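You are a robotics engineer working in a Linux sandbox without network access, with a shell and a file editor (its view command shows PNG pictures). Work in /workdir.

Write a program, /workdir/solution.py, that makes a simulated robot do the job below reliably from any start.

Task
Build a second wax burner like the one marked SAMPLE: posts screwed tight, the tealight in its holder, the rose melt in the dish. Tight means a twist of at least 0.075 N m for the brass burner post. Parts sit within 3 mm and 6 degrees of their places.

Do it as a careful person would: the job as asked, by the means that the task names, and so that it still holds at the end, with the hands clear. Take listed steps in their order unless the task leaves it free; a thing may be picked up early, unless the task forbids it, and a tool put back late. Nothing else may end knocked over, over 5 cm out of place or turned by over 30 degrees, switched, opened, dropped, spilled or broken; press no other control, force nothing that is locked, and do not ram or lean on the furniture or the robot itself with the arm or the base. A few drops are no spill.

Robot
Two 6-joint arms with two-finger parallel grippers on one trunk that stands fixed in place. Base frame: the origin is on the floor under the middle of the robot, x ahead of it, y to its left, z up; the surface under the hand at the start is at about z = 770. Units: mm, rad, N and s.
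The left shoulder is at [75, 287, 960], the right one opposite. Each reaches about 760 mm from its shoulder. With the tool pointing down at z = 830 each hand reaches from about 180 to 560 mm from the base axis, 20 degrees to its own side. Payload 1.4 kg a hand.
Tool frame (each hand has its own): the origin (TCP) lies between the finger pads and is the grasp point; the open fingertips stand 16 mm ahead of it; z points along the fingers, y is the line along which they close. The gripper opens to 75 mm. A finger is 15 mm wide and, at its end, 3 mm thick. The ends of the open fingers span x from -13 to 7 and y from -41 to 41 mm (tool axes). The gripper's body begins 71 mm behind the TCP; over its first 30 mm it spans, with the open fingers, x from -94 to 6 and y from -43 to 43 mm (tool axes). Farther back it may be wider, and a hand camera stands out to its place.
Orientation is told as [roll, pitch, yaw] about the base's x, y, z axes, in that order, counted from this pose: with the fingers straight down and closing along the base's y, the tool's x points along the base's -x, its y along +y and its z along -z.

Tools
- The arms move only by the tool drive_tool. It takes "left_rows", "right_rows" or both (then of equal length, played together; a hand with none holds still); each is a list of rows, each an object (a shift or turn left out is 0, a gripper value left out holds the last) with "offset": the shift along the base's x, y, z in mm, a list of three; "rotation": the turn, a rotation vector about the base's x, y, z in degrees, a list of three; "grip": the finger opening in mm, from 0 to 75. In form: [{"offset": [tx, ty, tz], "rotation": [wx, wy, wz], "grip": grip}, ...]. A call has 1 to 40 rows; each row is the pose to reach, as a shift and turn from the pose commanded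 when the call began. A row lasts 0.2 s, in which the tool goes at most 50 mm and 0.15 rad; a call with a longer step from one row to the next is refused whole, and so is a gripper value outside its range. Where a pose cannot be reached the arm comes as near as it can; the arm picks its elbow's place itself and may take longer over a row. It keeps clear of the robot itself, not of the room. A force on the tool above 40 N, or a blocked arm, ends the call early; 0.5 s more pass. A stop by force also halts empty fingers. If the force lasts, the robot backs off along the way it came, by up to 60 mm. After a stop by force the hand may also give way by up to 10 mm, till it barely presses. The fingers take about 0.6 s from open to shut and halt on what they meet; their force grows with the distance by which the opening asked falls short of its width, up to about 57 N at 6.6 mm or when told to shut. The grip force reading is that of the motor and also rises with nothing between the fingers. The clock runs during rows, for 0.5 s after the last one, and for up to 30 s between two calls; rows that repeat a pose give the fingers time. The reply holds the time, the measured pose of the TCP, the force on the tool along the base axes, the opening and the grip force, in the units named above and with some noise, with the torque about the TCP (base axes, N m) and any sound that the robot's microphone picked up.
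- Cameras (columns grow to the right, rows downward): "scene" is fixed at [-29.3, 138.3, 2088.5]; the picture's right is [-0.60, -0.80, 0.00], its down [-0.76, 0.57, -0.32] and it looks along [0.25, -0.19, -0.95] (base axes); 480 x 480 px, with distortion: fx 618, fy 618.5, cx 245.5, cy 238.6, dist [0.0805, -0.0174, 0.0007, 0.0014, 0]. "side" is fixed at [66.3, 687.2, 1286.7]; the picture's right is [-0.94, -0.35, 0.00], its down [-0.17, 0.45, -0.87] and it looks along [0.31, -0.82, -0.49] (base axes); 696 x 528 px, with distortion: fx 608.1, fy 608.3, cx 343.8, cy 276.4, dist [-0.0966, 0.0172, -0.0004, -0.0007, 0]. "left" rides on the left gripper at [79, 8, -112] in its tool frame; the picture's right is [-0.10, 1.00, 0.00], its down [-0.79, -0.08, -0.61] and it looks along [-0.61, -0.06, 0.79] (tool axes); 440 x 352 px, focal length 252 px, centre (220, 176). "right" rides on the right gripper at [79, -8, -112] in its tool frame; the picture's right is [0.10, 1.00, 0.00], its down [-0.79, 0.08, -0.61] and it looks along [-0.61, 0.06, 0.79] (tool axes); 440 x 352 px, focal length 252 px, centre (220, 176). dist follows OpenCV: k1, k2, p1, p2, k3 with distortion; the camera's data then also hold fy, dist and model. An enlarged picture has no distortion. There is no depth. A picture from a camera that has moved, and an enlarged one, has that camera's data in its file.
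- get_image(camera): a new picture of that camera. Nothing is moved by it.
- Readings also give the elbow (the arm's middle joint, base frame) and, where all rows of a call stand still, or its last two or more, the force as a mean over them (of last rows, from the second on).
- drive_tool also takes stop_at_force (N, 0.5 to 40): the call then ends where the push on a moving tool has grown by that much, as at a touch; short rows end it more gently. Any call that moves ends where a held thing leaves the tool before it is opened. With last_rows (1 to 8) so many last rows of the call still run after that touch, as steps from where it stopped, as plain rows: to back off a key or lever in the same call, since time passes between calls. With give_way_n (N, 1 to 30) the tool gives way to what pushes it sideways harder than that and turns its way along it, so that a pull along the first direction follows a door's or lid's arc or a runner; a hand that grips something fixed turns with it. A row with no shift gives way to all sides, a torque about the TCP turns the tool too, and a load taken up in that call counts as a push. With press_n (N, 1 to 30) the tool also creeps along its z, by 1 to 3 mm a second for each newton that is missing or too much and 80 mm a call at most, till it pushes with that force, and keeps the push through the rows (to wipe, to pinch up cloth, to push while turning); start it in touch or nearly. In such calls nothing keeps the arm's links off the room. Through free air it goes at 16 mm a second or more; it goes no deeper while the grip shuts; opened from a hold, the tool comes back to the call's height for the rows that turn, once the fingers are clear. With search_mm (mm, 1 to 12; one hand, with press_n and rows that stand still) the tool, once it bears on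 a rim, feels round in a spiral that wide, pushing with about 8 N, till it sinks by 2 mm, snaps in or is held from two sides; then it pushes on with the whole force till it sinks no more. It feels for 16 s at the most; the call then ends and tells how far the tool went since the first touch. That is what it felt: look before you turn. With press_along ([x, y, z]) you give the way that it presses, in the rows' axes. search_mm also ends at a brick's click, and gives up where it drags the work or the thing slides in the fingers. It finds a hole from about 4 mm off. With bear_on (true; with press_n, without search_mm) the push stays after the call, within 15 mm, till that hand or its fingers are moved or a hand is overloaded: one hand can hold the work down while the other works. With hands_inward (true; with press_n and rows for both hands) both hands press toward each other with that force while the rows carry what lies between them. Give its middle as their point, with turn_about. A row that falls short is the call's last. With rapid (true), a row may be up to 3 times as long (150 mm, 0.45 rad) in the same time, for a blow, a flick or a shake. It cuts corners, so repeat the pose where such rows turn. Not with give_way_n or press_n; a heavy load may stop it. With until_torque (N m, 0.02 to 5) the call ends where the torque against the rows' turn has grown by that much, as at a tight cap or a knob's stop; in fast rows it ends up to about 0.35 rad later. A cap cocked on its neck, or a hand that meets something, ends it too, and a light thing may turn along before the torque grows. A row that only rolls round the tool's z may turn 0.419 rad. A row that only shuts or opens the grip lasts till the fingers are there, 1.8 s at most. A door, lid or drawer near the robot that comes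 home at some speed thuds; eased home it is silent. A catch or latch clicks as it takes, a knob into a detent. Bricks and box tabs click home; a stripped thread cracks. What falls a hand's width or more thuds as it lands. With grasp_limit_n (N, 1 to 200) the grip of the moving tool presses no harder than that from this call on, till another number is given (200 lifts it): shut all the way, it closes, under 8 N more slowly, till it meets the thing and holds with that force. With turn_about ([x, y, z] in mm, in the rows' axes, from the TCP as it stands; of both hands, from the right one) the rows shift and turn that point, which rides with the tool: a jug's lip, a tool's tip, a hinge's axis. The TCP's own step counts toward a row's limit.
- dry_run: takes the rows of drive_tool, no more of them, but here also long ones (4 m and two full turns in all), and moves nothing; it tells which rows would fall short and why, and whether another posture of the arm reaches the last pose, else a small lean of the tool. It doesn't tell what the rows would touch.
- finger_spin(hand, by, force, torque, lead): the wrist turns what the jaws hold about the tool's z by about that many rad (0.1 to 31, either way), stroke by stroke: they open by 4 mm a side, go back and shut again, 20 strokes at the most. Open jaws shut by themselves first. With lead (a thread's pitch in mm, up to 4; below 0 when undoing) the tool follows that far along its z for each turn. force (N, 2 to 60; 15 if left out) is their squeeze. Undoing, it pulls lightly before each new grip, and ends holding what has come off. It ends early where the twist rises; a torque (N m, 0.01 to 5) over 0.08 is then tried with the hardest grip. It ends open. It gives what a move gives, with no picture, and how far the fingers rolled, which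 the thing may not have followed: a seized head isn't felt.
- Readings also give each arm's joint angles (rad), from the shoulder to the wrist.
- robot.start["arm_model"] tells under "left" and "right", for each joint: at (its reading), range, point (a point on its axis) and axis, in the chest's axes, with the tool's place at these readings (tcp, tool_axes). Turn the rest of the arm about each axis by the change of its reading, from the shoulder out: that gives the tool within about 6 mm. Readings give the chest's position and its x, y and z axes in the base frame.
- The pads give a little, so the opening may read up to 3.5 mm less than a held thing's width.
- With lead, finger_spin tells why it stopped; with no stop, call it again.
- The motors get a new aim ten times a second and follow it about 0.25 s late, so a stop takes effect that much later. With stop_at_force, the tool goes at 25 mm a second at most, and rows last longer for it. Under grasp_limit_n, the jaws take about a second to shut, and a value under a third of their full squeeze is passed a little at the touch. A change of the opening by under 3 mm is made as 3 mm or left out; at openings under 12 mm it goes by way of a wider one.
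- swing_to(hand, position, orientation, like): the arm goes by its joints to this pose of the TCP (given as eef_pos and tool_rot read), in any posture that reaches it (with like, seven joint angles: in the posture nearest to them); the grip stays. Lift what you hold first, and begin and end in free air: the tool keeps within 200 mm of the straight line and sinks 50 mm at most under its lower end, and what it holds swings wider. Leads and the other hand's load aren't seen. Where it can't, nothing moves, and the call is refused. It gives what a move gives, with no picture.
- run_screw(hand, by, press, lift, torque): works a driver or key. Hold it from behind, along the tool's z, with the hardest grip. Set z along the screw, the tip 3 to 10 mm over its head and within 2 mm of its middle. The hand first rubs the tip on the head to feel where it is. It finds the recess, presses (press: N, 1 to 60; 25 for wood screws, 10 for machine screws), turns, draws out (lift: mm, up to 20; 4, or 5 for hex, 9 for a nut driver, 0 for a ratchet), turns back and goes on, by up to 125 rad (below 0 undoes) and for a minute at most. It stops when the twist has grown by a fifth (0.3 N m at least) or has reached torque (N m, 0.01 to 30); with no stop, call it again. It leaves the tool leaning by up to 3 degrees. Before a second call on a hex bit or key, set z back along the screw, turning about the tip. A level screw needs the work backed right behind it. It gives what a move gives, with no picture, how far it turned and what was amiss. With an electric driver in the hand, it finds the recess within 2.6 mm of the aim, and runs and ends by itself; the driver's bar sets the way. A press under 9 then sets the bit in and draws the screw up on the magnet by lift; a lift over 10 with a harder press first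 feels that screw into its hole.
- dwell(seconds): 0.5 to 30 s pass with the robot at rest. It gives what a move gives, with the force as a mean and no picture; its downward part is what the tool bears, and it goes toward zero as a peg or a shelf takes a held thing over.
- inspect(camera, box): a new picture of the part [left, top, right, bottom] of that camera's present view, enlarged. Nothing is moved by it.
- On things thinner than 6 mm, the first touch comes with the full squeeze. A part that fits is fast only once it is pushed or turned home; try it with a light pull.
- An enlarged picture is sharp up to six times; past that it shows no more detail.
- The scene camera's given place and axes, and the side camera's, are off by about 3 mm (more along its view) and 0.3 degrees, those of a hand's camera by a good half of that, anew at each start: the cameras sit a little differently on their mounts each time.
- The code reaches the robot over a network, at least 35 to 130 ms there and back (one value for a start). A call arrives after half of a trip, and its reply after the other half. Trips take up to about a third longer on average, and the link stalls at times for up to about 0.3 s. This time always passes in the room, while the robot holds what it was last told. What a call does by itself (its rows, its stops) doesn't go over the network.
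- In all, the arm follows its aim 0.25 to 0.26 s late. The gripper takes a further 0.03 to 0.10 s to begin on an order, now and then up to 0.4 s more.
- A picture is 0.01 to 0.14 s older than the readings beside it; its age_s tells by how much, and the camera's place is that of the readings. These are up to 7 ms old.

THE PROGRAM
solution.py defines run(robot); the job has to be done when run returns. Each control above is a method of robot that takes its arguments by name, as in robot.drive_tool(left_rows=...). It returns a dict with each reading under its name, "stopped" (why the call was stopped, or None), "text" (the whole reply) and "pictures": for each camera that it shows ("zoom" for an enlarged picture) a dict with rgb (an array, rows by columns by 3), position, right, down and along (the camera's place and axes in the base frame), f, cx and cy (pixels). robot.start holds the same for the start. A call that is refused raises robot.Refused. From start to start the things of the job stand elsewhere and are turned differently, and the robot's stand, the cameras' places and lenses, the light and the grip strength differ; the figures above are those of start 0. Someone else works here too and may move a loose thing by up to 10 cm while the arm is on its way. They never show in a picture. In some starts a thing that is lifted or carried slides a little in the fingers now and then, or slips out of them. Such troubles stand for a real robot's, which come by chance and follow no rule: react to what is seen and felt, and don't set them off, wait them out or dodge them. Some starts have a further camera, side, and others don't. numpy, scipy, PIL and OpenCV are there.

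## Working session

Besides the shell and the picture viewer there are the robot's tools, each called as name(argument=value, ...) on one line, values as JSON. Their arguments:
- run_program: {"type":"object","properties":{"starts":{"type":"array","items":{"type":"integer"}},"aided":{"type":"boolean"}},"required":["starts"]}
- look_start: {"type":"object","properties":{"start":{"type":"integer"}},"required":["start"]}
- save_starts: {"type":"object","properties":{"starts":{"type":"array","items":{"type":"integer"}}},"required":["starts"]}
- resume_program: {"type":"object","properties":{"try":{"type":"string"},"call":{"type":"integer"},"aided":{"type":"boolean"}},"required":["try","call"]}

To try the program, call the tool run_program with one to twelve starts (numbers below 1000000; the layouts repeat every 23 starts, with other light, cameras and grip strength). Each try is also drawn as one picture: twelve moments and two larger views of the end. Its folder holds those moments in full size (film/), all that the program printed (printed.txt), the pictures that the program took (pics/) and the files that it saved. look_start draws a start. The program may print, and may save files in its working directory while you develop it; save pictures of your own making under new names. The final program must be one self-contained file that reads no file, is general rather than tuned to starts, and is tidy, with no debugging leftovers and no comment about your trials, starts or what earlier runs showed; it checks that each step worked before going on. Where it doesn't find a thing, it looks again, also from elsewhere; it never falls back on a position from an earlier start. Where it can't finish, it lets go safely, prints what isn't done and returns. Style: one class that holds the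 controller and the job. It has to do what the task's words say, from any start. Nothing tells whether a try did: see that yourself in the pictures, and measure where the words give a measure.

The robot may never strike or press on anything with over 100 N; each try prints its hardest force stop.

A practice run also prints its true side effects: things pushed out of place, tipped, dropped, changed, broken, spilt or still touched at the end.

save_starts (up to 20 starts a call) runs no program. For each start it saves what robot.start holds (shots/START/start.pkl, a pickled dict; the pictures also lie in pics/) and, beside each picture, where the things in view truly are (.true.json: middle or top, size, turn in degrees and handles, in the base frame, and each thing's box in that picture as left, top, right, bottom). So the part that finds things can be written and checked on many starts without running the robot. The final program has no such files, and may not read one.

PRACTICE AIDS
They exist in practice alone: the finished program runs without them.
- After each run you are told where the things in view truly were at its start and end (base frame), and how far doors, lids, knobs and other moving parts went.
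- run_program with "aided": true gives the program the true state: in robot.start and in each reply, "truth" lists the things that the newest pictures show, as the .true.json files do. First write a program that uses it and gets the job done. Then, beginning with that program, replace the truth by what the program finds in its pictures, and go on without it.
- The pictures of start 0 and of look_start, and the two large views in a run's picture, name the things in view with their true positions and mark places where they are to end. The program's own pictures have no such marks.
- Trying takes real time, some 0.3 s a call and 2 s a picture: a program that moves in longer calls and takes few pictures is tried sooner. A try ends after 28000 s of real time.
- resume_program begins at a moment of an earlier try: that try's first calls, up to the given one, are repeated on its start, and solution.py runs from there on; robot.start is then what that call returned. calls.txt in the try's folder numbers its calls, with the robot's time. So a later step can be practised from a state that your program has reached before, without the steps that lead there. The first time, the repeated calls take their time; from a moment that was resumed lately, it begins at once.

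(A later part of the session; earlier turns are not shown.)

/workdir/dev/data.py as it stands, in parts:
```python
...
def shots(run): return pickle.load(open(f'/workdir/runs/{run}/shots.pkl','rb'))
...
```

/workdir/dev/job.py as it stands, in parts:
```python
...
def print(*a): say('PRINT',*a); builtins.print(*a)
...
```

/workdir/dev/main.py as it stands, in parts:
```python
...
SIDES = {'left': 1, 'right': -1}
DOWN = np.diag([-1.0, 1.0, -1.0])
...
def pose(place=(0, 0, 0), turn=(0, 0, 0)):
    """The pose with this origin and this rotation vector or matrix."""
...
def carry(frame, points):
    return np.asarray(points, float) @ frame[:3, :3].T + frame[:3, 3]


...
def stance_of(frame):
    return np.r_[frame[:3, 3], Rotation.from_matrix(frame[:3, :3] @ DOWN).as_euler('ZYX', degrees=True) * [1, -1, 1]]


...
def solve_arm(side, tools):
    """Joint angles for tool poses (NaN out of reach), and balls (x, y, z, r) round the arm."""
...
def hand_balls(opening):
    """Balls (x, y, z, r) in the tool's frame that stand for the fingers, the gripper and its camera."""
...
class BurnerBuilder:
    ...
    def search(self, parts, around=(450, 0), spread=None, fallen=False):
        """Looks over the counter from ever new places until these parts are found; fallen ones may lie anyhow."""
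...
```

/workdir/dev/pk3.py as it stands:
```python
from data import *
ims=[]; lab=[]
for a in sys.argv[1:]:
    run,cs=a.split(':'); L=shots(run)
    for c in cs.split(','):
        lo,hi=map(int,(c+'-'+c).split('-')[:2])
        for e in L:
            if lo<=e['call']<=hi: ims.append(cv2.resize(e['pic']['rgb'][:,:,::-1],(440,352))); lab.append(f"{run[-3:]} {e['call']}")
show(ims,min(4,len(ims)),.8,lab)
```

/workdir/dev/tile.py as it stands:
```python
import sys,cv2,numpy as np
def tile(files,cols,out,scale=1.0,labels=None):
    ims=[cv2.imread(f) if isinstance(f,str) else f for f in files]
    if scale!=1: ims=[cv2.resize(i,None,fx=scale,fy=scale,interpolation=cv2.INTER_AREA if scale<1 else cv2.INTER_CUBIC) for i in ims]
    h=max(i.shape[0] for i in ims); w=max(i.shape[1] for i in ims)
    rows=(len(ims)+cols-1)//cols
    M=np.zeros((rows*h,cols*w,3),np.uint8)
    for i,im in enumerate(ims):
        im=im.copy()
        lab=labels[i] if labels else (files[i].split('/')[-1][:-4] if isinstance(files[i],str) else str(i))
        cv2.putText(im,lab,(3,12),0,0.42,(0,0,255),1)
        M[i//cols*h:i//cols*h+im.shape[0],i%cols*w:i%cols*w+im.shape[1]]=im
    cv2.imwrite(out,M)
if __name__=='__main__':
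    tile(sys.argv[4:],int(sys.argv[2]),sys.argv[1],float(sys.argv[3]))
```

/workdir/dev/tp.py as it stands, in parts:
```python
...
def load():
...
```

run_program(starts=[1058,1059,1014,1016,1017,1021,288,1002,1003,1029,1023,1033], aided=true)

```text
start 1058: the program ran to its end; ended at 1802 s after 827 calls; force stops 0; side effects: none; picture: runs/042_start1058/film.png
truly, at the start (base frame, mm): slate burner base middle [434.0, -13.0, 784.0], turned -1.0 degrees; tealight holder middle [306.0, -213.0, 777.0], turned 171.0 degrees; tealight middle [335.0, -394.0, 778.0], turned 141.0 degrees; wooden burner ring middle [435.0, -230.0, 776.0], turned -97.0 degrees; melting dish middle [304.0, 49.0, 782.0], turned -73.0 degrees; wax rose melt middle [361.0, 286.0, 787.0], turned -61.0 degrees; brass burner post middle [574.0, 99.0, 824.0], turned -99.0 degrees; brass burner post middle [565.0, 45.0, 824.0], turned -99.0 degrees; brass burner post middle [557.0, -9.0, 824.0], turned -99.0 degrees; sample wax burner middle [632.0, -230.0, 846.0], turned -90.0 degrees; post block middle [565.0, 45.0, 781.0], turned -99.0 degrees; small candle box middle [628.0, 320.0, 1147.0], turned -90.0 degrees; small candle box middle [618.0, 40.0, 1147.0], turned -92.0 degrees; small candle box middle [618.0, 230.0, 1147.0], turned -85.0 degrees; six-petal silicone mould middle [628.0, -400.0, 1119.0], turned 90.0 degrees; top hutch drawer middle [427.0, -300.0, 604.0], slid to 0.0 (shut 0.0, open 368.0)
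truly, at the end (base frame, mm): slate burner base middle [357.0, -72.0, 784.0], turned -18.0 degrees; tealight holder middle [357.0, -72.0, 793.0], turned 172.0 degrees; tealight middle [357.0, -72.0, 799.0], turned 115.0 degrees; wooden burner ring middle [357.0, -72.0, 881.0], turned -138.0 degrees; melting dish middle [356.0, -72.0, 887.0], turned -76.0 degrees; wax rose melt middle [355.0, -73.0, 896.0], turned -114.0 degrees; brass burner post middle [371.0, -28.0, 838.0], turned -151.0 degrees; brass burner post middle [312.0, -82.0, 838.0], turned -92.0 degrees; brass burner post middle [388.0, -106.0, 838.0], turned -1.0 degrees; measuring jug middle [415.0, -582.0, 830.0], turned 70.0 degrees; six-petal silicone mould middle [628.0, -400.0, 1119.0], turned 90.0 degrees; small candle box middle [628.0, 320.0, 1147.0], turned -90.0 degrees; small candle box middle [618.0, 230.0, 1147.0], turned -85.0 degrees; top hutch drawer middle [427.0, -300.0, 604.0], slid to 0.0 (shut 0.0, open 368.0); sample wax burner middle [632.0, -230.0, 846.0], turned -90.0 degrees
truly, parts that move: top hutch drawer slides from 0 (shut) to 368 (open) mm: 0 at the start, 0 to 0 on the way, 0 at the end; middle hutch drawer slides from 0 (shut) to 368 (open) mm: 0 at the start, 0 to 0 on the way, 0 at the end; left hutch door turns from 0 (shut) to 108 (open) degrees: 0 at the start, 0 to 0 on the way, 0 at the end
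The wax burner is built.

start 1059: the simulator could not run this start; take another

start 1014: the program ran to its end; ended at 1323 s after 581 calls; force stops 0; side effects: none; picture: runs/042_start1014/film.png
truly, at the start (base frame, mm): slate burner base middle [528.0, -26.0, 784.0], turned -141.0 degrees; tealight holder middle [325.0, -178.0, 777.0], turned 79.0 degrees; tealight middle [323.0, -16.0, 778.0], turned -71.0 degrees; wooden burner ring middle [438.0, -205.0, 776.0], turned -80.0 degrees; melting dish middle [346.0, 99.0, 782.0], turned -103.0 degrees; wax rose melt middle [594.0, 184.0, 787.0], turned 70.0 degrees; brass burner post middle [436.0, 263.0, 824.0], turned -92.0 degrees; brass burner post middle [434.0, 208.0, 824.0], turned -92.0 degrees; brass burner post middle [433.0, 154.0, 824.0], turned -92.0 degrees; post block middle [434.0, 208.0, 781.0], turned -92.0 degrees; small candle box middle [618.0, 40.0, 1147.0], turned -92.0 degrees; small candle box middle [628.0, 140.0, 1147.0], turned -95.0 degrees
truly, at the end (base frame, mm): slate burner base middle [341.0, -49.0, 784.0], turned -157.0 degrees; tealight holder middle [341.0, -49.0, 793.0], turned 68.0 degrees; tealight middle [292.0, 187.0, 778.0], turned -43.0 degrees; wooden burner ring middle [438.0, -205.0, 776.0], turned -80.0 degrees; melting dish middle [341.0, 102.0, 782.0], turned -101.0 degrees; wax rose melt middle [594.0, 184.0, 787.0], turned 70.0 degrees; brass burner post middle [376.0, 86.0, 778.0], turned 153.0 degrees; brass burner post middle [368.0, -12.0, 838.0], turned -166.0 degrees; brass burner post middle [359.0, -91.0, 838.0], turned -101.0 degrees; measuring jug middle [414.0, -583.0, 830.0], turned 70.0 degrees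; six-petal silicone mould middle [628.0, -400.0, 1119.0], turned 90.0 degrees; nine-petal silicone mould middle [628.0, -510.0, 1119.0], turned 120.0 degrees; small candle box middle [628.0, 320.0, 1147.0], turned -90.0 degrees; post block middle [433.0, 83.0, 781.0], turned -97.0 degrees; small candle box middle [618.0, 230.0, 1147.0], turned -85.0 degrees; top hutch drawer middle [427.0, -300.0, 604.0], slid to 0.0 (shut 0.0, open 368.0)
truly, parts that move: top hutch drawer slides from 0 (shut) to 368 (open) mm: 0 at the start, 0 to 0 on the way, 0 at the end; left hutch door turns from 0 (shut) to 108 (open) degrees: 0 at the start, 0 to 0 on the way, 0 at the end; middle hutch drawer slides from 0 (shut) to 368 (open) mm: 0 at the start, 0 to 0 on the way, 0 at the end
Stopped: no hand can bring the post 3 to its place. Not done: post 3, the tealight, the ring, the dish, the rose

start 1016: the program ran to its end; ended at 2082 s after 970 calls; force stops 0; side effects: none; picture: runs/042_start1016/film.png
truly, at the start (base frame, mm): slate burner base middle [497.0, 5.0, 784.0], turned 65.0 degrees; tealight holder middle [367.0, 73.0, 777.0], turned 89.0 degrees; tealight middle [367.0, -3.0, 778.0], turned 142.0 degrees; wooden burner ring middle [442.0, -246.0, 776.0], turned 65.0 degrees; melting dish middle [371.0, 165.0, 782.0], turned -179.0 degrees; wax rose melt middle [285.0, 173.0, 787.0], turned -94.0 degrees; brass burner post middle [541.0, 291.0, 824.0], turned -123.0 degrees; brass burner post middle [511.0, 245.0, 824.0], turned -123.0 degrees; brass burner post middle [481.0, 199.0, 824.0], turned -123.0 degrees; post block middle [511.0, 245.0, 781.0], turned -123.0 degrees; small candle box middle [618.0, 280.0, 1147.0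], turned -85.0 degrees; small candle box middle [628.0, 190.0, 1147.0], turned -95.0 degrees; small candle box middle [618.0, 90.0, 1147.0], turned -92.0 degrees; sample wax burner middle [632.0, -180.0, 846.0], turned -90.0 degrees
truly, at the end (base frame, mm): slate burner base middle [334.0, -53.0, 784.0], turned 33.0 degrees; tealight holder middle [334.0, -53.0, 793.0], turned 17.0 degrees; tealight middle [334.0, -53.0, 799.0], turned 85.0 degrees; wooden burner ring middle [335.0, -53.0, 881.0], turned 153.0 degrees; melting dish middle [335.0, -54.0, 887.0], turned 144.0 degrees; wax rose melt middle [337.0, -53.0, 896.0], turned -115.0 degrees; brass burner post middle [314.0, -94.0, 838.0], turned -149.0 degrees; brass burner post middle [309.0, -14.0, 838.0], turned 132.0 degrees; brass burner post middle [380.0, -50.0, 838.0], turned -142.0 degrees; measuring jug middle [415.0, -532.0, 830.0], turned 70.0 degrees; post block middle [502.0, 245.0, 781.0], turned -123.0 degrees; six-petal silicone mould middle [628.0, -350.0, 1119.0], turned 90.0 degrees; nine-petal silicone mould middle [628.0, -460.0, 1119.0], turned 120.0 degrees; small candle box middle [618.0, 280.0, 1147.0], turned -85.0 degrees; top hutch drawer middle [427.0, -250.0, 604.0], slid to 0.0 (shut 0.0, open 368.0); small candle box middle [628.0, 190.0, 1147.0], turned -95.0 degrees
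truly, parts that move: top hutch drawer slides from 0 (shut) to 368 (open) mm: 0 at the start, 0 to 0 on the way, 0 at the end; left hutch door turns from 0 (shut) to 108 (open) degrees: 0 at the start, 0 to 0 on the way, 0 at the end; middle hutch drawer slides from 0 (shut) to 368 (open) mm: 0 at the start, 0 to 0 on the way, 0 at the end
The wax burner is built.

start 1017: the program ran to its end; ended at 2088 s after 987 calls; force stops 0; side effects: none; picture: runs/042_start1017/film.png
truly, at the start (base frame, mm): slate burner base middle [448.0, 0.0, 784.0], turned 91.0 degrees; tealight holder middle [517.0, -400.0, 777.0], turned 27.0 degrees; tealight middle [537.0, -143.0, 778.0], turned 43.0 degrees; wooden burner ring middle [411.0, -234.0, 776.0], turned -76.0 degrees; melting dish middle [579.0, 120.0, 782.0], turned -54.0 degrees; wax rose melt middle [699.0, 149.0, 787.0], turned 44.0 degrees; brass burner post middle [441.0, 264.0, 824.0], turned -99.0 degrees; brass burner post middle [432.0, 210.0, 824.0], turned -99.0 degrees; brass burner post middle [424.0, 156.0, 824.0], turned -99.0 degrees; post block middle [432.0, 210.0, 781.0], turned -99.0 degrees; small candle box middle [668.0, 40.0, 1147.0], turned -92.0 degrees
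truly, at the end (base frame, mm): slate burner base middle [352.0, -42.0, 784.0], turned 45.0 degrees; tealight holder middle [351.0, -42.0, 793.0], turned -13.0 degrees; tealight middle [350.0, -43.0, 799.0], turned -42.0 degrees; wooden burner ring middle [352.0, -42.0, 881.0], turned -76.0 degrees; melting dish middle [353.0, -43.0, 887.0], turned -90.0 degrees; wax rose melt middle [352.0, -44.0, 896.0], turned 25.0 degrees; brass burner post middle [320.0, -10.0, 838.0], turned -171.0 degrees; brass burner post middle [340.0, -87.0, 838.0], turned -144.0 degrees; brass burner post middle [396.0, -31.0, 838.0], turned 166.0 degrees; measuring jug middle [464.0, -583.0, 830.0], turned 70.0 degrees; post block middle [426.0, 207.0, 781.0], turned -99.0 degrees; six-petal silicone mould middle [678.0, -400.0, 1119.0], turned 90.0 degrees; top hutch drawer middle [477.0, -300.0, 604.0], slid to 0.0 (shut 0.0, open 368.0); nine-petal silicone mould middle [678.0, -510.0, 1119.0], turned 120.0 degrees; small candle box middle [678.0, 320.0, 1147.0], turned -90.0 degrees
truly, parts that move: top hutch drawer slides from 0 (shut) to 368 (open) mm: 0 at the start, 0 to 0 on the way, 0 at the end; left hutch door turns from 0 (shut) to 108 (open) degrees: 0 at the start, 0 to 0 on the way, 0 at the end; middle hutch drawer slides from 0 (shut) to 368 (open) mm: 0 at the start, 0 to 0 on the way, 0 at the end
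The wax burner is built.

start 1021: the program ran to its end; ended at 756 s after 349 calls; force stops 0; side effects: none; picture: runs/042_start1021/film.png
truly, at the start (base frame, mm): slate burner base middle [421.0, -89.0, 784.0], turned -97.0 degrees; tealight holder middle [458.0, -203.0, 777.0], turned 98.0 degrees; tealight middle [564.0, -108.0, 778.0], turned -16.0 degrees; wooden burner ring middle [437.0, -359.0, 776.0], turned -42.0 degrees; melting dish middle [452.0, 56.0, 782.0], turned 31.0 degrees; wax rose melt middle [300.0, 66.0, 787.0], turned -120.0 degrees; brass burner post middle [555.0, 108.0, 824.0], turned -82.0 degrees; brass burner post middle [563.0, 54.0, 824.0], turned -82.0 degrees; brass burner post middle [571.0, -1.0, 824.0], turned -82.0 degrees; post block middle [563.0, 54.0, 781.0], turned -82.0 degrees; small candle box middle [618.0, 180.0, 1147.0], turned -85.0 degrees; small candle box middle [628.0, 90.0, 1147.0], turned -95.0 degrees; small candle box middle [618.0, -10.0, 1147.0], turned -92.0 degrees; sample wax burner middle [632.0, -280.0, 846.0], turned -90.0 degrees
truly, at the end (base frame, mm): slate burner base middle [363.0, -96.0, 784.0], turned -97.0 degrees; tealight holder middle [363.0, -96.0, 793.0], turned 126.0 degrees; tealight middle [564.0, -108.0, 778.0], turned -16.0 degrees; wooden burner ring middle [437.0, -359.0, 776.0], turned -42.0 degrees; melting dish middle [452.0, 56.0, 782.0], turned 31.0 degrees; wax rose melt middle [300.0, 66.0, 787.0], turned -120.0 degrees; brass burner post middle [688.0, 186.0, 778.0], turned 40.0 degrees; brass burner post middle [557.0, 55.0, 824.0], turned -81.0 degrees; brass burner post middle [408.0, -102.0, 838.0], turned 7.0 degrees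; measuring jug middle [415.0, -632.0, 830.0], turned 70.0 degrees; six-petal silicone mould middle [628.0, -450.0, 1119.0], turned 90.0 degrees; nine-petal silicone mould middle [628.0, -560.0, 1119.0], turned 120.0 degrees; top hutch drawer middle [427.0, -350.0, 604.0], slid to 0.0 (shut 0.0, open 368.0); sample wax burner middle [632.0, -280.0, 846.0], turned -90.0 degrees; small candle box middle [618.0, 180.0, 1147.0], turned -85.0 degrees
truly, parts that move: top hutch drawer slides from 0 (shut) to 368 (open) mm: 0 at the start, 0 to 0 on the way, 0 at the end; middle hutch drawer slides from 0 (shut) to 368 (open) mm: 0 at the start, 0 to 0 on the way, 0 at the end
Stopped: no hand can bring the post 3 to its place. Not done: post 2, post 3, the tealight, the ring, the dish, the rose

start 288: the program ran to its end; ended at 1761 s after 809 calls; force stops 0; side effects: none; picture: runs/042_start288/film.png
truly, at the start (base frame, mm): slate burner base middle [406.0, 24.0, 784.0], turned -90.0 degrees; tealight holder middle [299.0, 14.0, 777.0], turned -81.0 degrees; tealight middle [345.0, -314.0, 778.0], turned -174.0 degrees; wooden burner ring middle [379.0, -146.0, 776.0], turned -132.0 degrees; melting dish middle [392.0, 185.0, 782.0], turned -58.0 degrees; wax rose melt middle [372.0, 282.0, 787.0], turned 6.0 degrees; brass burner post middle [590.0, 243.0, 824.0], turned -96.0 degrees; brass burner post middle [584.0, 188.0, 824.0], turned -96.0 degrees; brass burner post middle [578.0, 133.0, 824.0], turned -96.0 degrees; post block middle [584.0, 188.0, 781.0], turned -96.0 degrees; small candle box middle [618.0, 90.0, 1147.0], turned -92.0 degrees; small candle box middle [628.0, 190.0, 1147.0], turned -95.0 degrees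; small candle box middle [618.0, 280.0, 1147.0], turned -85.0 degrees; sample wax burner middle [632.0, -180.0, 846.0], turned -90.0 degrees
truly, at the end (base frame, mm): slate burner base middle [348.0, 120.0, 784.0], turned -140.0 degrees; tealight holder middle [348.0, 120.0, 793.0], turned -160.0 degrees; tealight middle [348.0, 119.0, 799.0], turned -127.0 degrees; wooden burner ring middle [348.0, 121.0, 881.0], turned -140.0 degrees; melting dish middle [348.0, 120.0, 887.0], turned 15.0 degrees; wax rose melt middle [347.0, 119.0, 896.0], turned -30.0 degrees; brass burner post middle [303.0, 112.0, 838.0], turned -29.0 degrees; brass burner post middle [363.0, 164.0, 838.0], turned 173.0 degrees; brass burner post middle [378.0, 85.0, 838.0], turned 85.0 degrees; measuring jug middle [415.0, -532.0, 830.0], turned 70.0 degrees; six-petal silicone mould middle [628.0, -350.0, 1119.0], turned 90.0 degrees; nine-petal silicone mould middle [628.0, -460.0, 1119.0], turned 120.0 degrees; small candle box middle [628.0, 370.0, 1147.0], turned -90.0 degrees; small candle box middle [618.0, 280.0, 1147.0], turned -85.0 degrees; post block middle [574.0, 189.0, 781.0], turned -99.0 degrees; top hutch drawer middle [427.0, -250.0, 604.0], slid to 0.0 (shut 0.0, open 368.0)
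truly, parts that move: top hutch drawer slides from 0 (shut) to 368 (open) mm: 0 at the start, 0 to 0 on the way, 0 at the end; left hutch door turns from 0 (shut) to 108 (open) degrees: 0 at the start, 0 to 0 on the way, 0 at the end; middle hutch drawer slides from 0 (shut) to 368 (open) mm: 0 at the start, 0 to 0 on the way, 0 at the end
The wax burner is built.

start 1002: the program ran to its end; ended at 2168 s after 1084 calls; force stops 0; side effects: none; picture: runs/042_start1002/film.png
truly, at the start (base frame, mm): slate burner base middle [547.0, 29.0, 784.0], turned -146.0 degrees; tealight holder middle [699.0, 17.0, 777.0], turned -93.0 degrees; tealight middle [470.0, -273.0, 778.0], turned -127.0 degrees; wooden burner ring middle [581.0, -215.0, 776.0], turned -4.0 degrees; melting dish middle [463.0, -151.0, 782.0], turned -1.0 degrees; wax rose melt middle [649.0, 271.0, 787.0], turned 84.0 degrees; brass burner post middle [524.0, 281.0, 824.0], turned -95.0 degrees; brass burner post middle [520.0, 226.0, 824.0], turned -95.0 degrees; brass burner post middle [515.0, 171.0, 824.0], turned -95.0 degrees; measuring jug middle [564.0, -533.0, 830.0], turned 70.0 degrees; post block middle [520.0, 226.0, 781.0], turned -95.0 degrees
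truly, at the end (base frame, mm): slate burner base middle [486.0, -209.0, 784.0], turned -178.0 degrees; tealight holder middle [487.0, -209.0, 793.0], turned -132.0 degrees; tealight middle [487.0, -209.0, 799.0], turned 158.0 degrees; wooden burner ring middle [486.0, -209.0, 881.0], turned -58.0 degrees; melting dish middle [487.0, -209.0, 887.0], turned 6.0 degrees; wax rose melt middle [487.0, -210.0, 896.0], turned 36.0 degrees; brass burner post middle [525.0, -185.0, 838.0], turned -157.0 degrees; brass burner post middle [446.0, -188.0, 838.0], turned -145.0 degrees; brass burner post middle [488.0, -255.0, 838.0], turned -84.0 degrees; measuring jug middle [564.0, -533.0, 830.0], turned 70.0 degrees; post block middle [507.0, 223.0, 781.0], turned -94.0 degrees
truly, parts that move: top hutch drawer slides from 0 (shut) to 368 (open) mm: 0 at the start, 0 to 0 on the way, 0 at the end; middle hutch drawer slides from 0 (shut) to 368 (open) mm: 0 at the start, 0 to 0 on the way, 0 at the end; left hutch door turns from 0 (shut) to 108 (open) degrees: 0 at the start, 0 to 0 on the way, 0 at the end
The wax burner is built.

start 1003: the program ran to its end; ended at 1968 s after 941 calls; force stops 0; side effects: none; picture: runs/042_start1003/film.png
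truly, at the start (base frame, mm): slate burner base middle [587.0, -173.0, 784.0], turned -94.0 degrees; tealight holder middle [438.0, -73.0, 777.0], turned 176.0 degrees; tealight middle [398.0, -217.0, 778.0], turned -78.0 degrees; wooden burner ring middle [440.0, -341.0, 776.0], turned -111.0 degrees; melting dish middle [319.0, 3.0, 782.0], turned -72.0 degrees; wax rose melt middle [402.0, 156.0, 787.0], turned -159.0 degrees; brass burner post middle [487.0, 155.0, 824.0], turned -92.0 degrees; brass burner post middle [485.0, 100.0, 824.0], turned -92.0 degrees; brass burner post middle [483.0, 45.0, 824.0], turned -92.0 degrees; small candle box middle [618.0, -60.0, 1147.0], turned -92.0 degrees; post block middle [485.0, 100.0, 781.0], turned -92.0 degrees; small candle box middle [628.0, 40.0, 1147.0], turned -95.0 degrees; sample wax burner middle [632.0, -330.0, 846.0], turned -90.0 degrees; small candle box middle [628.0, 220.0, 1147.0], turned -90.0 degrees; small candle box middle [618.0, 130.0, 1147.0], turned -85.0 degrees
truly, at the end (base frame, mm): slate burner base middle [337.0, -71.0, 784.0], turned -83.0 degrees; tealight holder middle [337.0, -72.0, 793.0], turned 143.0 degrees; tealight middle [336.0, -72.0, 799.0], turned 97.0 degrees; wooden burner ring middle [337.0, -71.0, 881.0], turned -83.0 degrees; melting dish middle [336.0, -70.0, 887.0], turned -105.0 degrees; wax rose melt middle [338.0, -72.0, 896.0], turned 169.0 degrees; brass burner post middle [320.0, -114.0, 838.0], turned -115.0 degrees; brass burner post middle [309.0, -35.0, 838.0], turned -167.0 degrees; brass burner post middle [383.0, -66.0, 838.0], turned 140.0 degrees; measuring jug middle [415.0, -682.0, 830.0], turned 70.0 degrees; top hutch drawer middle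 [427.0, -400.0, 604.0], slid to 0.0 (shut 0.0, open 368.0); sample wax burner middle [632.0, -330.0, 846.0], turned -90.0 degrees; post block middle [482.0, 98.0, 781.0], turned -93.0 degrees; small candle box middle [628.0, 220.0, 1147.0], turned -90.0 degrees
truly, parts that move: top hutch drawer slides from 0 (shut) to 368 (open) mm: 0 at the start, 0 to 0 on the way, 0 at the end; left hutch door turns from 0 (shut) to 108 (open) degrees: 0 at the start, 0 to 0 on the way, 0 at the end; middle hutch drawer slides from 0 (shut) to 368 (open) mm: 0 at the start, 0 to 0 on the way, 0 at the end
The wax burner is built.

start 1029: the program ran to its end; ended at 1860 s after 878 calls; force stops 0; side effects: none; picture: runs/042_start1029/film.png
truly, at the start (base frame, mm): slate burner base middle [568.0, 46.0, 784.0], turned 105.0 degrees; tealight holder middle [399.0, 20.0, 777.0], turned -114.0 degrees; tealight middle [378.0, -220.0, 778.0], turned 25.0 degrees; wooden burner ring middle [506.0, -175.0, 776.0], turned 119.0 degrees; melting dish middle [373.0, 150.0, 782.0], turned 155.0 degrees; wax rose melt middle [591.0, 345.0, 787.0], turned 9.0 degrees; brass burner post middle [448.0, 353.0, 824.0], turned -92.0 degrees; brass burner post middle [446.0, 298.0, 824.0], turned -92.0 degrees; brass burner post middle [444.0, 243.0, 824.0], turned -92.0 degrees; post block middle [446.0, 298.0, 781.0], turned -92.0 degrees
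truly, at the end (base frame, mm): slate burner base middle [368.0, -58.0, 784.0], turned 89.0 degrees; tealight holder middle [368.0, -58.0, 793.0], turned -149.0 degrees; tealight middle [367.0, -58.0, 799.0], turned 73.0 degrees; wooden burner ring middle [367.0, -58.0, 881.0], turned 89.0 degrees; melting dish middle [368.0, -59.0, 887.0], turned 124.0 degrees; wax rose melt middle [370.0, -60.0, 896.0], turned -45.0 degrees; brass burner post middle [391.0, -19.0, 838.0], turned 168.0 degrees; brass burner post middle [322.0, -57.0, 838.0], turned -103.0 degrees; brass burner post middle [390.0, -98.0, 838.0], turned -65.0 degrees; measuring jug middle [465.0, -482.0, 830.0], turned 70.0 degrees; post block middle [437.0, 295.0, 781.0], turned -94.0 degrees; nine-petal silicone mould middle [678.0, -410.0, 1119.0], turned 120.0 degrees; small candle box middle [668.0, 330.0, 1147.0], turned -85.0 degrees; six-petal silicone mould middle [678.0, -300.0, 1119.0], turned 90.0 degrees; small candle box middle [678.0, 420.0, 1147.0], turned -90.0 degrees; four-petal silicone mould middle [678.0, -530.0, 1119.0], turned 150.0 degrees
truly, parts that move: top hutch drawer slides from 0 (shut) to 368 (open) mm: 0 at the start, 0 to 0 on the way, 0 at the end; left hutch door turns from 0 (shut) to 108 (open) degrees: 0 at the start, 0 to 0 on the way, 0 at the end; middle hutch drawer slides from 0 (shut) to 368 (open) mm: 0 at the start, 0 to 0 on the way, 0 at the end
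The wax burner is built.

start 1023: the simulator could not run this start; take another

start 1033: the simulator could not run this start; take another
```

```bash
cd /workdir/dev; for r in 1059 1023 1033; do ls -la ../runs/042_start$r | head; tail -3 ../runs/042_start$r/log.txt | cut -c1-200; done; ./brief 042_start1014 042_start1021 | grep -v -E '^ (stud|lower|press|sits|s )' | cut -c1-150 | uniq | head -90
```

```text
total 156
drwxr-xr-x  4 agent agent   4096 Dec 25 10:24 .
drwxr-xr-x 96 agent agent   4096 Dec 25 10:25 ..
drwxr-xr-x  2 agent agent  12288 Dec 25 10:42 .link
-rw-r--r--  1 agent agent   6943 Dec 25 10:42 log.txt
drwxr-xr-x  2 agent agent  12288 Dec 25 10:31 pics
-rw-r--r--  1 agent agent      0 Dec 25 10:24 printed.txt
-rw-r--r--  1 agent agent 118682 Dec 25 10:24 solution.py
  . 218 l base Mz 0.02 0.79 0.79 0.92 [1.7 0.7 1.1] -66.4
  ~ 222 z871 [ 0.5 -0.3  0.3] [-1.5, 1.3, -0.7]
  plan left [409.  22. 871.  43.  12.  -0.] [ 0.  0. 48.] 34 140
total 152
drwxr-xr-x  4 agent agent   4096 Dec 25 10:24 .
drwxr-xr-x 96 agent agent   4096 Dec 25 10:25 ..
drwxr-xr-x  2 agent agent  16384 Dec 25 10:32 .link
-rw-r--r--  1 agent agent   7011 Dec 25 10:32 log.txt
drwxr-xr-x  2 agent agent   4096 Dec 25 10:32 pics
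-rw-r--r--  1 agent agent      0 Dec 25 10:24 printed.txt
-rw-r--r--  1 agent agent 118682 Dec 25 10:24 solution.py
  h 234 holder [ 6.7  0.3 20.7] ax [-0.35 -0.01 -0.94] m0.78 lean 0.6 [-0.5 -0.5  0.1] open 46.5
  ~ 235 z848 [0.  0.3 1.1] [-1.4, -0.1, 0.2]
  ~ 237 z821 [ 0.1 -0.4 -0. ] [-0.6, 0.0, -0.4]
total 152
drwxr-xr-x  4 agent agent   4096 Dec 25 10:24 .
drwxr-xr-x 96 agent agent   4096 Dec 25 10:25 ..
drwxr-xr-x  2 agent agent  16384 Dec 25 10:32 .link
-rw-r--r--  1 agent agent   6172 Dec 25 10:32 log.txt
drwxr-xr-x  2 agent agent   4096 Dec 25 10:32 pics
-rw-r--r--  1 agent agent      0 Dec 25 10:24 printed.txt
-rw-r--r--  1 agent agent 118682 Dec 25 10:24 solution.py
  press 221 miss [0.  0.2] off [-0.1  0.1  0.1] m0.65 true [  0.   0. 793.]
  lower 221 True [-0.8 -0.4  0.4] drop 0.0 [-0.2, 1.2, 2.1]
  ~ 225 z814 [ 0.3 -0.4  0.9] [0.9, 1.2, -0.9]
== 042_start1014
2 0s search 
43 69s search 
49 82s search 
69 109s draw_base_forward
69 109s set_aside tealight 
69 109s pick tealight seat:[299.13 183.36]
 plan left [326. -16. 796. -50. 6. -0.] [ 0. 0. 48.] 32 
85 131s put left seat:[299.13 183.36]
 plan left [482. -30. 807. -31. 30. 0.] [ 0. 0. 48.] 52 
161 264s install holder
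161 264s pick holder seat:base
 plan left [ 328. -176. 794. -60. 20. -0.] [ 0. 0. 48.] 32 
179 294s put left seat:base
209 342s mount_post 
209 342s pick post 1 seat:base
 plan right [433. 155. 821. 59. 30. 0.] [-18. -30. 38.] 28 
223 369s put right seat:base
247 410s screw post 1 
 plan right [373. -69. 871. 104. 12. -0.] [ 0. 0. 48.] 34 140
3.1 2.5 2.0 1.6 1.3 1.0 0.6 0.3 -0.0 -0.4 -0.8 
 STOP 351 stopped in row 6 (right hand): the torque grew by the amount asked; the commanded pose is now the measured one [0, 0.05, -0.04] [2.4, 0.9, 0
0.0 
355 710s mount_post 
355 710s pick post 2 seat:base
 plan left [433. 209. 837. -12. 30. -0.] [ 0. 0. 80.] 30 
373 748s put left seat:base
398 800s screw post 2 
 plan right [367. -14. 871. 146. 12. -0.] [ 0. 0. 48.] 32 140
3.6 2.9 2.6 2.2 1.9 1.7 1.2 0.6 0.3 -0.1 -0.4 
 STOP 497 stopped in row 10 (right hand): the torque grew by the amount asked; the commanded pose is now the measured on [-0.16, 0.07, -0.04] [-1.7, -
-0.5 
 STOP 506 stopped in row 2 (right hand): the torque grew by the amount asked; the commanded pose is now the measured one [-0.01, 0.02, -0.08] [0, -0.8
-0.5 
510 1114s mount_post 
510 1114s pick post 3 seat:base
 plan left [434. 263. 836. -4. 30. -0.] [ 0. 0. 80.] 31 
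524 1142s put left seat:base
DROP post row 9 [376. 207. 809.]
 STOP 526 the held thing left the tool [0.01, -0.05, 0] [-0.8, 1, -0.1]
526 !!! go Trouble(the left arm was stopped: the held thing left the tool)
526 1147s let_go left
527 1148s search 
531 1155s spot_fallen post 3
 fallen 535 (([375.1, 247.9, 772.2]), ([-0.57, -0.82, 0.01]), ([ 4.7, 1.6, -5.3]))
535 1161s mount_post 
535 1161s set_aside post 3 seat:base 
535 1161s pick post 3 seat:[433.38 77.61]
 plan right [334. 192. 789. 56. 25. 0.] [ 0. 0. 48.] 17 
549 1195s put right seat:[433.38 77.61]
554 !!! settle Trouble(the right hand is held up by something)
554 1233s let_go right
558 1238s search 
562 1253s spot_fallen post 3
 fallen 562 False
564 1256s spot_fallen post 3
 fallen 564 False
566 1260s spot_fallen post 3
 fallen 566 False
568 1266s spot_fallen post 3
 fallen 568 False
570 1270s spot_fallen post 3
 fallen 570 False
572 1273s spot_fallen post 3
 fallen 572 False
574 1278s spot_fallen post 3
 fallen 574 False
576 1283s spot_fallen post 3
 fallen 580 (([397.9, 127.7, 779.5]), ([-0.34, -0.92, -0.19]), ([ 5.6, -2.5, -7.9]))
580 1289s mount_post 
580 1289s set_aside post 3 seat:base 
580 1289s pick post 3 seat:base
580 !!! reach Trouble(no hand can bring the post 3 to its place)
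580 1289s mount_post 
580 1289s set_aside post 3 seat:base 
580 1289s pick post 3 seat:base
580 !!! reach Trouble(no hand can bring the post 3 to its place)
580 1289s mount_post 
580 1289s set_aside post 3 seat:base 
580 1289s pick post 3 seat:base
580 !!! reach Trouble(no hand can bring the post 3 to its place)
580 1289s mount_post 
580 1289s set_aside post 3 seat:base 
580 1289s pick post 3 seat:base
580 !!! reach Trouble(no hand can bring the post 3 to its place)
PRINT Stopped: no hand can bring the post 3 to its place. Not done: post 3, the tealight, the ring, the dish, the rose
END 1322.7
== 042_start1021
2 0s search 
43 75s search 
```

```bash
cd /workdir/dev; free -g | head -2; for r in 033_start237 036_start257 036_start270; do ls -la --time-style=full-iso ../runs/$r | grep -E 'log.txt|solution' | awk '{print $7,$9}' | cut -c1-8,19- | tr '\n' ' '; echo; done; cat > /tmp/l.py <<'E'
from data import *
L=shots('042_start1014'); last=None
for e in L:
    T=[t for t in e['truth'] or [] if t['name']=='post block']
    if T and (T[0]['centre'],T[0]['yaw'])!=last: last=(T[0]['centre'],T[0]['yaw']); print(e['call'],last,e['parts']['block'].pose is not None and e['parts']['block'].pose[:2,3])
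print([e['call'] for e in L if e['call']>520])
E
PYTHONPATH=.:$PYTHONPATH python3 /tmp/l.py; ./brief 042_start1021 | grep -v -E '^ (stud|lower|press|sits|s )' | cut -c1-150 | uniq | sed -n '/DROP/,$p' | head -14; python3 pk3.py 042_start1014:531-564
```

```text
               total        used        free      shared  buff/cache   available
Mem:               3           0           3           0           0           3

07:32:40 log.txt 07:19:00 solution.py 
07:32:43 log.txt 07:19:53 solution.py 
1 ([434.0, 208.0, 781.0], -92.0) False
223 ([433.0, 208.0, 781.0], -92.0) [433.6  209.74]
373 ([431.0, 208.0, 781.0], -94.0) [433.29 208.95]
524 ([429.0, 208.0, 781.0], -92.0) [430.43 208.61]
562 ([433.0, 83.0, 781.0], -97.0) [430.43 208.61]
[524, 531, 532, 534, 535, 538, 542, 549, 562, 564, 566, 568, 570, 572, 574, 576, 577, 579, 580]
DROP post row 4 [510. 138. 823.]
 STOP 339 the held thing left the tool [0.01, 0.02, 0.05] [0.5, -0.9, -0.2]
339 !!! go Trouble(the left arm was stopped: the held thing left the tool)
339 708s let_go left
340 709s search 
344 717s spot_fallen post 3
 fallen 348 (([658.3, 222.1, 775.5]), ([ 0.61, -0.79, 0.02]), ([-0.2, -1.7, -1.5]))
348 722s mount_post 
348 722s set_aside post 3 seat:base 
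348 722s pick post 3 seat:base
348 !!! reach Trouble(no hand can bring the post 3 to its place)
348 722s mount_post 
348 722s set_aside post 3 seat:base 
348 722s pick post 3 seat:basels: cannot access '../runs/033_start237': No such file or directory
```

View /workdir/dev/t.png

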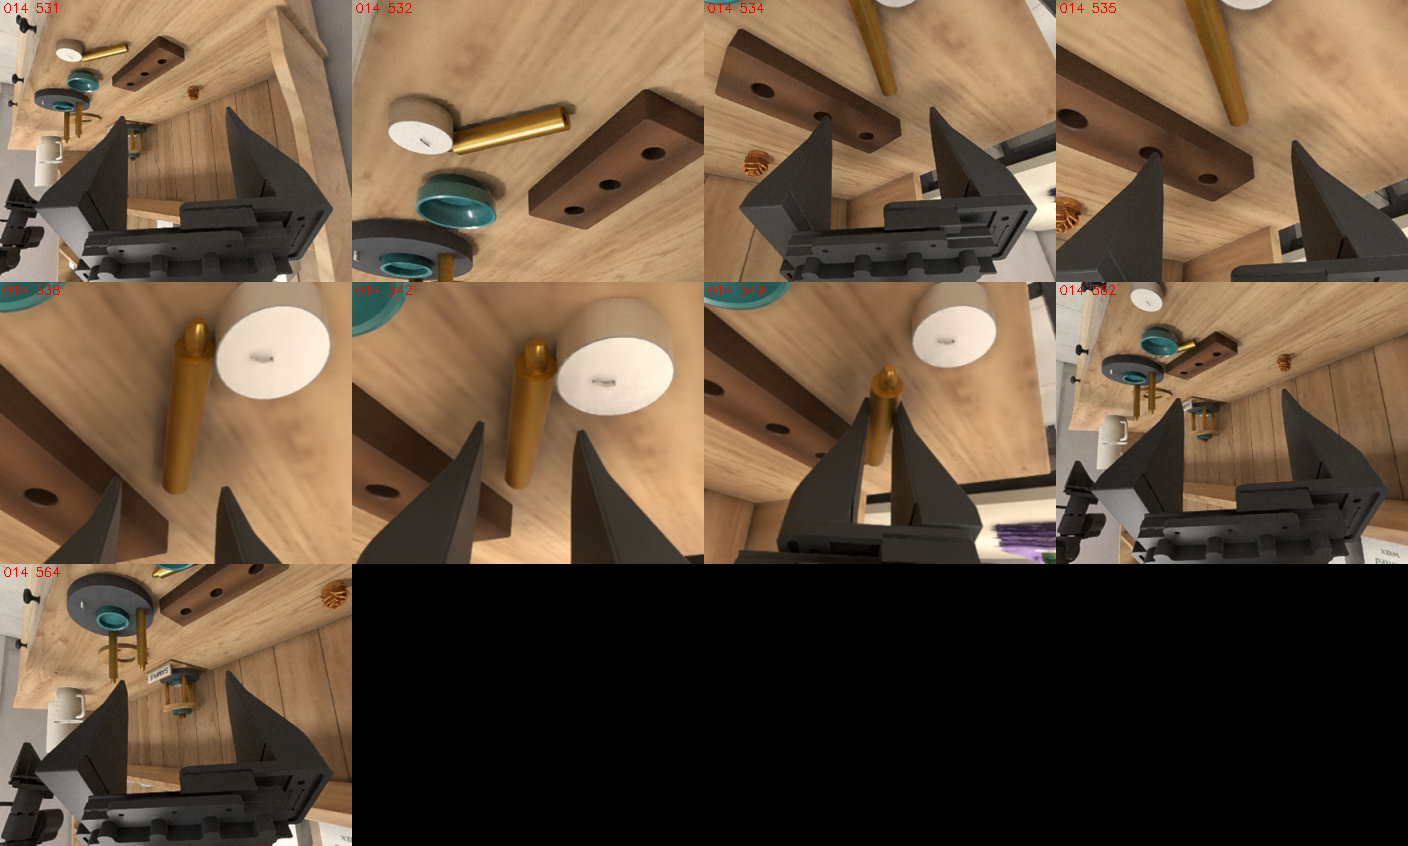

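```bash
cd /workdir/dev; cat > /tmp/l.py <<'E'
from data import *
import re,collections
for p in sorted(glob.glob('/workdir/runs/0[34]*/moves.pkl')):
    for c,k,r in pickle.load(open(p,'rb')):
        t=r['text']; m=re.search(r'[^\n]*(short|reach|itself|limit)[^\n]*',t)
        if m:
            h='left' if 'left_rows' in k else 'right'
            print(p.split('/')[3],c,h,np.round(r[h+'_eef_pos']),np.degrees(r[h+'_tool_rot']).round(),m.group(0)[:260])
E
PYTHONPATH=.:$PYTHONPATH python3 /tmp/l.py | tail -30 | cut -c1-330; cat > /tmp/l.py <<'E'
import pickle
for c,k,r in pickle.load(open('/workdir/runs/042_start1014/moves.pkl','rb')):
    if c in(550,551): print(r['text'][:500])
E
python3 /tmp/l.py
```

```text
033_start230 543 right [308. -75. 860.] [  4. -51.   9.] right hand out of reach, approached as far as the arm can: row 3 (row 3: the arm would meet the robot's body; short by 4.0 mm and 0.0 rad)
033_start230 545 right [307. -76. 862.] [  4. -51.   9.] right hand out of reach, approached as far as the arm can: row 27 (row 27: the arm would meet the robot's body; short by 4.0 mm and 0.0 rad)
033_start244 175 right [ 327. -114.  810.] [  3. -39.  -7.] right hand out of reach, approached as far as the arm can: row 5 (row 5: the arm would meet the robot's body; short by 6.0 mm and 0.0 rad)
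033_start244 176 right [ 327. -114.  810.] [  3. -39.  -7.] right hand out of reach, approached as far as the arm can: row 1 (row 1: the arm would meet the robot's body; short by 5.0 mm and 0.0 rad)
033_start244 177 right [ 327. -114.  810.] [  3. -39.  -7.] right hand out of reach, approached as far as the arm can: row 1 (row 1: the arm would meet the robot's body; short by 4.0 mm and 0.0 rad)
033_start245 130 right [319. -64. 813.] [  3. -42.  21.] right hand out of reach, approached as far as the arm can: row 7 (row 7: the arm would meet the robot's body; short by 7.0 mm and 0.0 rad)
033_start245 131 right [319. -64. 813.] [  3. -42.  21.] right hand out of reach, approached as far as the arm can: row 1 (row 1: the arm would meet the robot's body; short by 3.0 mm and 0.0 rad)
033_start245 132 right [319. -64. 813.] [  3. -42.  21.] right hand out of reach, approached as far as the arm can: row 1 (row 1: the arm would meet the robot's body; short by 4.0 mm and 0.0 rad)
036_start256 744 right [ 182. -151.  969.] [  2. -36.  45.] right hand out of reach, approached as far as the arm can: row 9 (row 9: the arm would meet the robot's body; short by 27.0 mm and 0.0 rad)
038_start291 121 right [319. -63. 814.] [  3. -42.  21.] right hand out of reach, approached as far as the arm can: row 7 (row 7: the arm would meet the robot's body; short by 6.0 mm and 0.0 rad)
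038_start291 122 right [319. -63. 814.] [  3. -42.  21.] right hand out of reach, approached as far as the arm can: row 2 (row 2: the arm would meet the robot's body; short by 6.0 mm and 0.0 rad)
038_start291 123 right [319. -63. 814.] [  3. -42.  21.] right hand out of reach, approached as far as the arm can: row 1 (row 1: the arm would meet the robot's body; short by 3.0 mm and 0.0 rad)
038_start291 156 right [ 243. -180.  940.] [-10. -39.  47.] right hand out of reach, approached as far as the arm can: row 6 (row 6: the arm would meet the robot's body; short by 9.0 mm and 0.07 rad)
038_start296 156 left [231. 188. 928.] [  5. -45. -54.] left hand out of reach, approached as far as the arm can: row 8 (row 8: the arm would meet the robot's body; short by 11.0 mm and 0.105 rad)
038_start296 158 left [231. 186. 936.] [  5. -45. -53.] left hand out of reach, approached as far as the arm can: row 2 (row 2: the arm would meet the robot's body; short by 16.0 mm and 0.105 rad)
038_start296 160 left [231. 186. 936.] [  5. -45. -52.] left hand out of reach, approached as far as the arm can: row 2 (row 2: the arm would meet the robot's body; short by 6.0 mm and 0.087 rad)
042_start1003 174 right [336. -56. 812.] [  3. -40.  -7.] right hand out of reach, approached as far as the arm can: row 7 (row 7: the arm would meet the robot's body; short by 7.0 mm and 0.0 rad)
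042_start1003 175 right [336. -56. 812.] [  3. -40.  -7.] right hand out of reach, approached as far as the arm can: row 2 (row 2: the arm would meet the robot's body; short by 3.0 mm and 0.0 rad)
042_start1003 176 right [336. -56. 812.] [  3. -40.  -7.] right hand out of reach, approached as far as the arm can: row 3 (row 3: the arm would meet the robot's body; short by 5.0 mm and 0.0 rad)
042_start1003 226 right [ 237. -177.  934.] [ -9. -38.  50.] right hand out of reach, approached as far as the arm can: row 6 (row 6: the arm would meet the robot's body; short by 9.0 mm and 0.087 rad)
042_start1003 228 right [ 237. -177.  934.] [ -9. -38.  50.] right hand out of reach, approached as far as the arm can: row 2 (row 2: the arm would meet the robot's body; short by 19.0 mm and 0.122 rad)
042_start1014 123 left [293. -46. 808.] [  0. -30. -30.] left hand out of reach, approached as far as the arm can: row 3 (row 3: the arm would meet the robot's body; short by 3.0 mm and 0.0 rad)
042_start1014 124 left [293. -46. 808.] [  0. -30. -30.] left hand out of reach, approached as far as the arm can: row 3 (row 3: the arm would meet the robot's body; short by 4.0 mm and 0.0 rad)
042_start1014 550 right [190. 190. 842.] [ -2. -25.  57.] right hand out of reach, approached as far as the arm can: row 15 (row 15: the arm would meet the robot's body; short by 11.0 mm and 0.0 rad)
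clock: 1215.0
left_eef_pos: [271.6, 400.1, 974.4]
left_tool_rot: [0.005, -0.239, 0.0]
left_force: [-0.6, 0.6, -0.9]
left_wrist_torque: [0.02, 0.0, 0.02]
left_opening: 74.9
left_finger_force: 0.0
left_joint angles: [-0.431, -0.197, 0.0, 2.009, 1.11, 1.477, -0.421]
left_elbow: [31.1, 287.0, 1219.0]
right_eef_pos: [190.4, 190.4, 841.5]
right_tool_rot: [-0.035, -0.435, 0.991]
right_force: [1.4, 0.9, -1.8]
right_wrist_torque: [0.0, 0.08, 0.0]
right_opening: 13.8
right_finger_force: 58.9
right_joint a
clock: 1222.0
left_eef_pos: [271.7, 400.2, 974.5]
left_tool_rot: [0.005, -0.239, 0.0]
left_force: [0.1, -0.9, -0.4]
left_wrist_torque: [0.02, 0.02, 0.01]
left_opening: 74.9
left_finger_force: 0.1
left_joint angles: [-0.431, -0.197, 0.0, 2.009, 1.11, 1.477, -0.421]
left_elbow: [31.1, 287.0, 1219.0]
right_eef_pos: [407.7, 230.0, 808.1]
right_tool_rot: [0.644, -0.176, -0.103]
right_force: [-6.9, -9.3, 5.3]
right_wrist_torque: [0.0, -0.17, -0.07]
right_opening: 13.8
right_finger_force: 59.0
right_jo
```

```bash
cd /workdir/dev; cat > /tmp/l.py <<'E'
from data import *
import re
bad=[];good=[]
for p in sorted(glob.glob('/workdir/runs/0[34]*/moves.pkl')):
    for c,k,r in pickle.load(open(p,'rb')):
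        h='left' if 'left_rows' in k else 'right'
        T=pose(r[h+'_eef_pos'],Rotation.from_euler('xyz',r[h+'_tool_rot']).as_matrix()@DOWN)
        (bad if "robot's body" in r['text'] else good).append((SIDES[h],T))
def balls(s,T):
    a,l=solve_arm(s,T[None]); b=hand_balls(40); b[:,:3]=carry(T,b[:,:3]); return np.vstack([b,l[0]]),len(b),a[0]
for s,T in bad:
    B,n,a=balls(s,T); d=np.hypot(B[:,0],B[:,1])-B[:,3]; i=d.argmin(); k=(B[:,0]-B[:,3]).argmin()
    print(s,stance_of(T).round(),'rad',i-n,B[i].round(),'%.0f'%d[i],'x',k-n,B[k].round())
G=[]
for s,T in good:
    if T[0,3]<400:
        B,n,a=balls(s,T); d=np.hypot(B[:,0],B[:,1])-B[:,3]
        if np.isfinite(d).all(): i=d.argmin(); G.append((d[i],i-n,B[i].round(),s,stance_of(T).round()))
G.sort(key=lambda g:g[0]); seen=[]
for g in G:
    if all(np.linalg.norm(g[4]-x)>25 for x in seen): seen.append(g[4]); print('ok %.0f'%g[0],*g[1:])
    if len(seen)>22: break
E
PYTHONPATH=.:$PYTHONPATH python3 /tmp/l.py | uniq
```

```text
-1 [308. -75. 860.   9.  51.   4.] rad -6 [146. -88. 860.   1.] 170 x 7 [ 101. -246. 1173.   38.]
-1 [307. -76. 862.   9.  51.   4.] rad -6 [145. -89. 860.   1.] 169 x 7 [  99. -248. 1173.   38.]
-1 [ 327. -114.  810.   -7.   39.    3.] rad -6 [171. -82. 841.   1.] 188 x 7 [ 144. -220. 1163.   38.]
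-1 [319. -64. 813.  21.  42.   3.] rad -6 [ 165. -110.  836.    1.] 198 x 7 [ 140. -216. 1160.   38.]
-1 [ 182. -151.  969.   45.   36.    2.] rad -44 [ 139. -137. 1043.    0.] 195 x 7 [   5. -367. 1163.   38.]
-1 [319. -63. 814.  21.  42.   3.] rad -6 [ 165. -110.  838.    1.] 197 x 7 [ 140. -216. 1161.   38.]
-1 [ 243. -180.  940.   47.   39.  -10.] rad 0 [ 126. -228. 1151.   36.] 224 x 7 [  -4. -348. 1155.   38.]
1 [231. 188. 928. -54.  45.   5.] rad 1 [ 114.  255. 1129.   36.] 243 x 7 [ -39.  346. 1127.   38.]
1 [231. 186. 936. -53.  45.   5.] rad 1 [ 113.  253. 1138.   36.] 241 x 7 [ -37.  349. 1130.   38.]
1 [231. 186. 936. -52.  45.   5.] rad 1 [ 112.  253. 1138.   36.] 241 x 7 [ -36.  349. 1131.   38.]
-1 [336. -56. 812.  -7.  40.   3.] rad -6 [180. -23. 841.   1.] 181 x 7 [ 161. -179. 1157.   38.]
-1 [336. -56. 812.  -7.  40.   3.] rad -6 [180. -23. 841.   1.] 180 x 7 [ 161. -179. 1157.   38.]
-1 [ 237. -177.  934.   50.   38.   -9.] rad 0 [ 127. -226. 1148.   36.] 223 x 7 [  -3. -348. 1155.   38.]
-1 [ 237. -177.  934.   50.   38.   -9.] rad 0 [ 127. -227. 1148.   36.] 224 x 7 [  -3. -348. 1155.   38.]
1 [293. -46. 808. -30.  30.   0.] rad -8 [152.  12. 865.   1.] 152 x 7 [ 165.  125. 1147.   38.]
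-1 [190. 190. 842.  57.  25.  -2.] rad 7 [ 124.  -26. 1125.   38.] 88 x 7 [ 124.  -26. 1125.   38.]
ok 69 -8 [ 68.  15. 912.   1.] -1 [227. -12. 895.  -3.  44. -18.]
ok 70 -3 [ 66. -26. 934.   1.] 1 [224. -53. 907.  18.  43. -25.]
ok 70 -6 [ 69. -15. 885.   1.] 1 [229. -43. 879.  13.  44. -21.]
ok 73 -6 [ 74.  -3. 888.   1.] -1 [234.  18. 883.  -3.  48.  23.]
ok 75 -6 [ 76.  -9. 984.   1.] 1 [234. -28. 955.  16.  36. -20.]
ok 76 7 [ 112.  -20. 1091.   38.] 1 [ 227. -164.  868.  -10.   44.   15.]
ok 76 -7 [ 77.  -8. 988.   1.] -1 [234.  -6. 954. -15.  36.  21.]
ok 77 6 [ 111.   27. 1148.   38.] 1 [230. -90. 902.  32.  45. -22.]
ok 78 -6 [ 76. -19. 982.   1.] 1 [234.   3. 952.  30.  35. -19.]
ok 80 -6 [ 73. -36. 893.   1.] -1 [234. -54. 882. -16.  46.  22.]
ok 81 -8 [ 62.  53. 924.   1.] 1 [222.  73. 905.  20.  43. -26.]
ok 81 -8 [ 78.  25. 900.   1.] -1 [239.  44. 887. -14.  42.  18.]
ok 82 -8 [ 82.  15. 884.   1.] 1 [243.  32. 874.  14.  46. -19.]
ok 84 6 [ 116.   40. 1131.   38.] 1 [ 229. -122.  877.   17.   43.  -23.]
ok 87 -6 [ 72. -50. 916.   1.] -1 [232. -70. 906. -17.  46.  22.]
ok 88 -8 [ 76.  46. 910.   1.] 1 [235.  17. 892.  -4.  44. -18.]
ok 89 6 [ 124.  -30. 1145.   38.] -1 [239.  77. 891. -30.  43.  17.]
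ok 90 1 [ 126.   -6. 1085.   36.] 1 [249. -74. 882.  21.  45. -25.]
ok 91 6 [ 126.   30. 1188.   38.] 1 [ 230. -107.  956.   30.   36.  -21.]
ok 91 -8 [  84.   38. 1034.    1.] -1 [236.  21. 979. -30.  25.  20.]
ok 93 -8 [ 93.   7. 994.   1.] 1 [249. -15. 952.   0.  35. -20.]
ok 93 6 [ 128.   27. 1129.   38.] 1 [249. -95. 872.  31.  43. -22.]
ok 95 7 [ 131.   24. 1154.   38.] 1 [ 261. -116.  962. -119.  -12.   20.]
```

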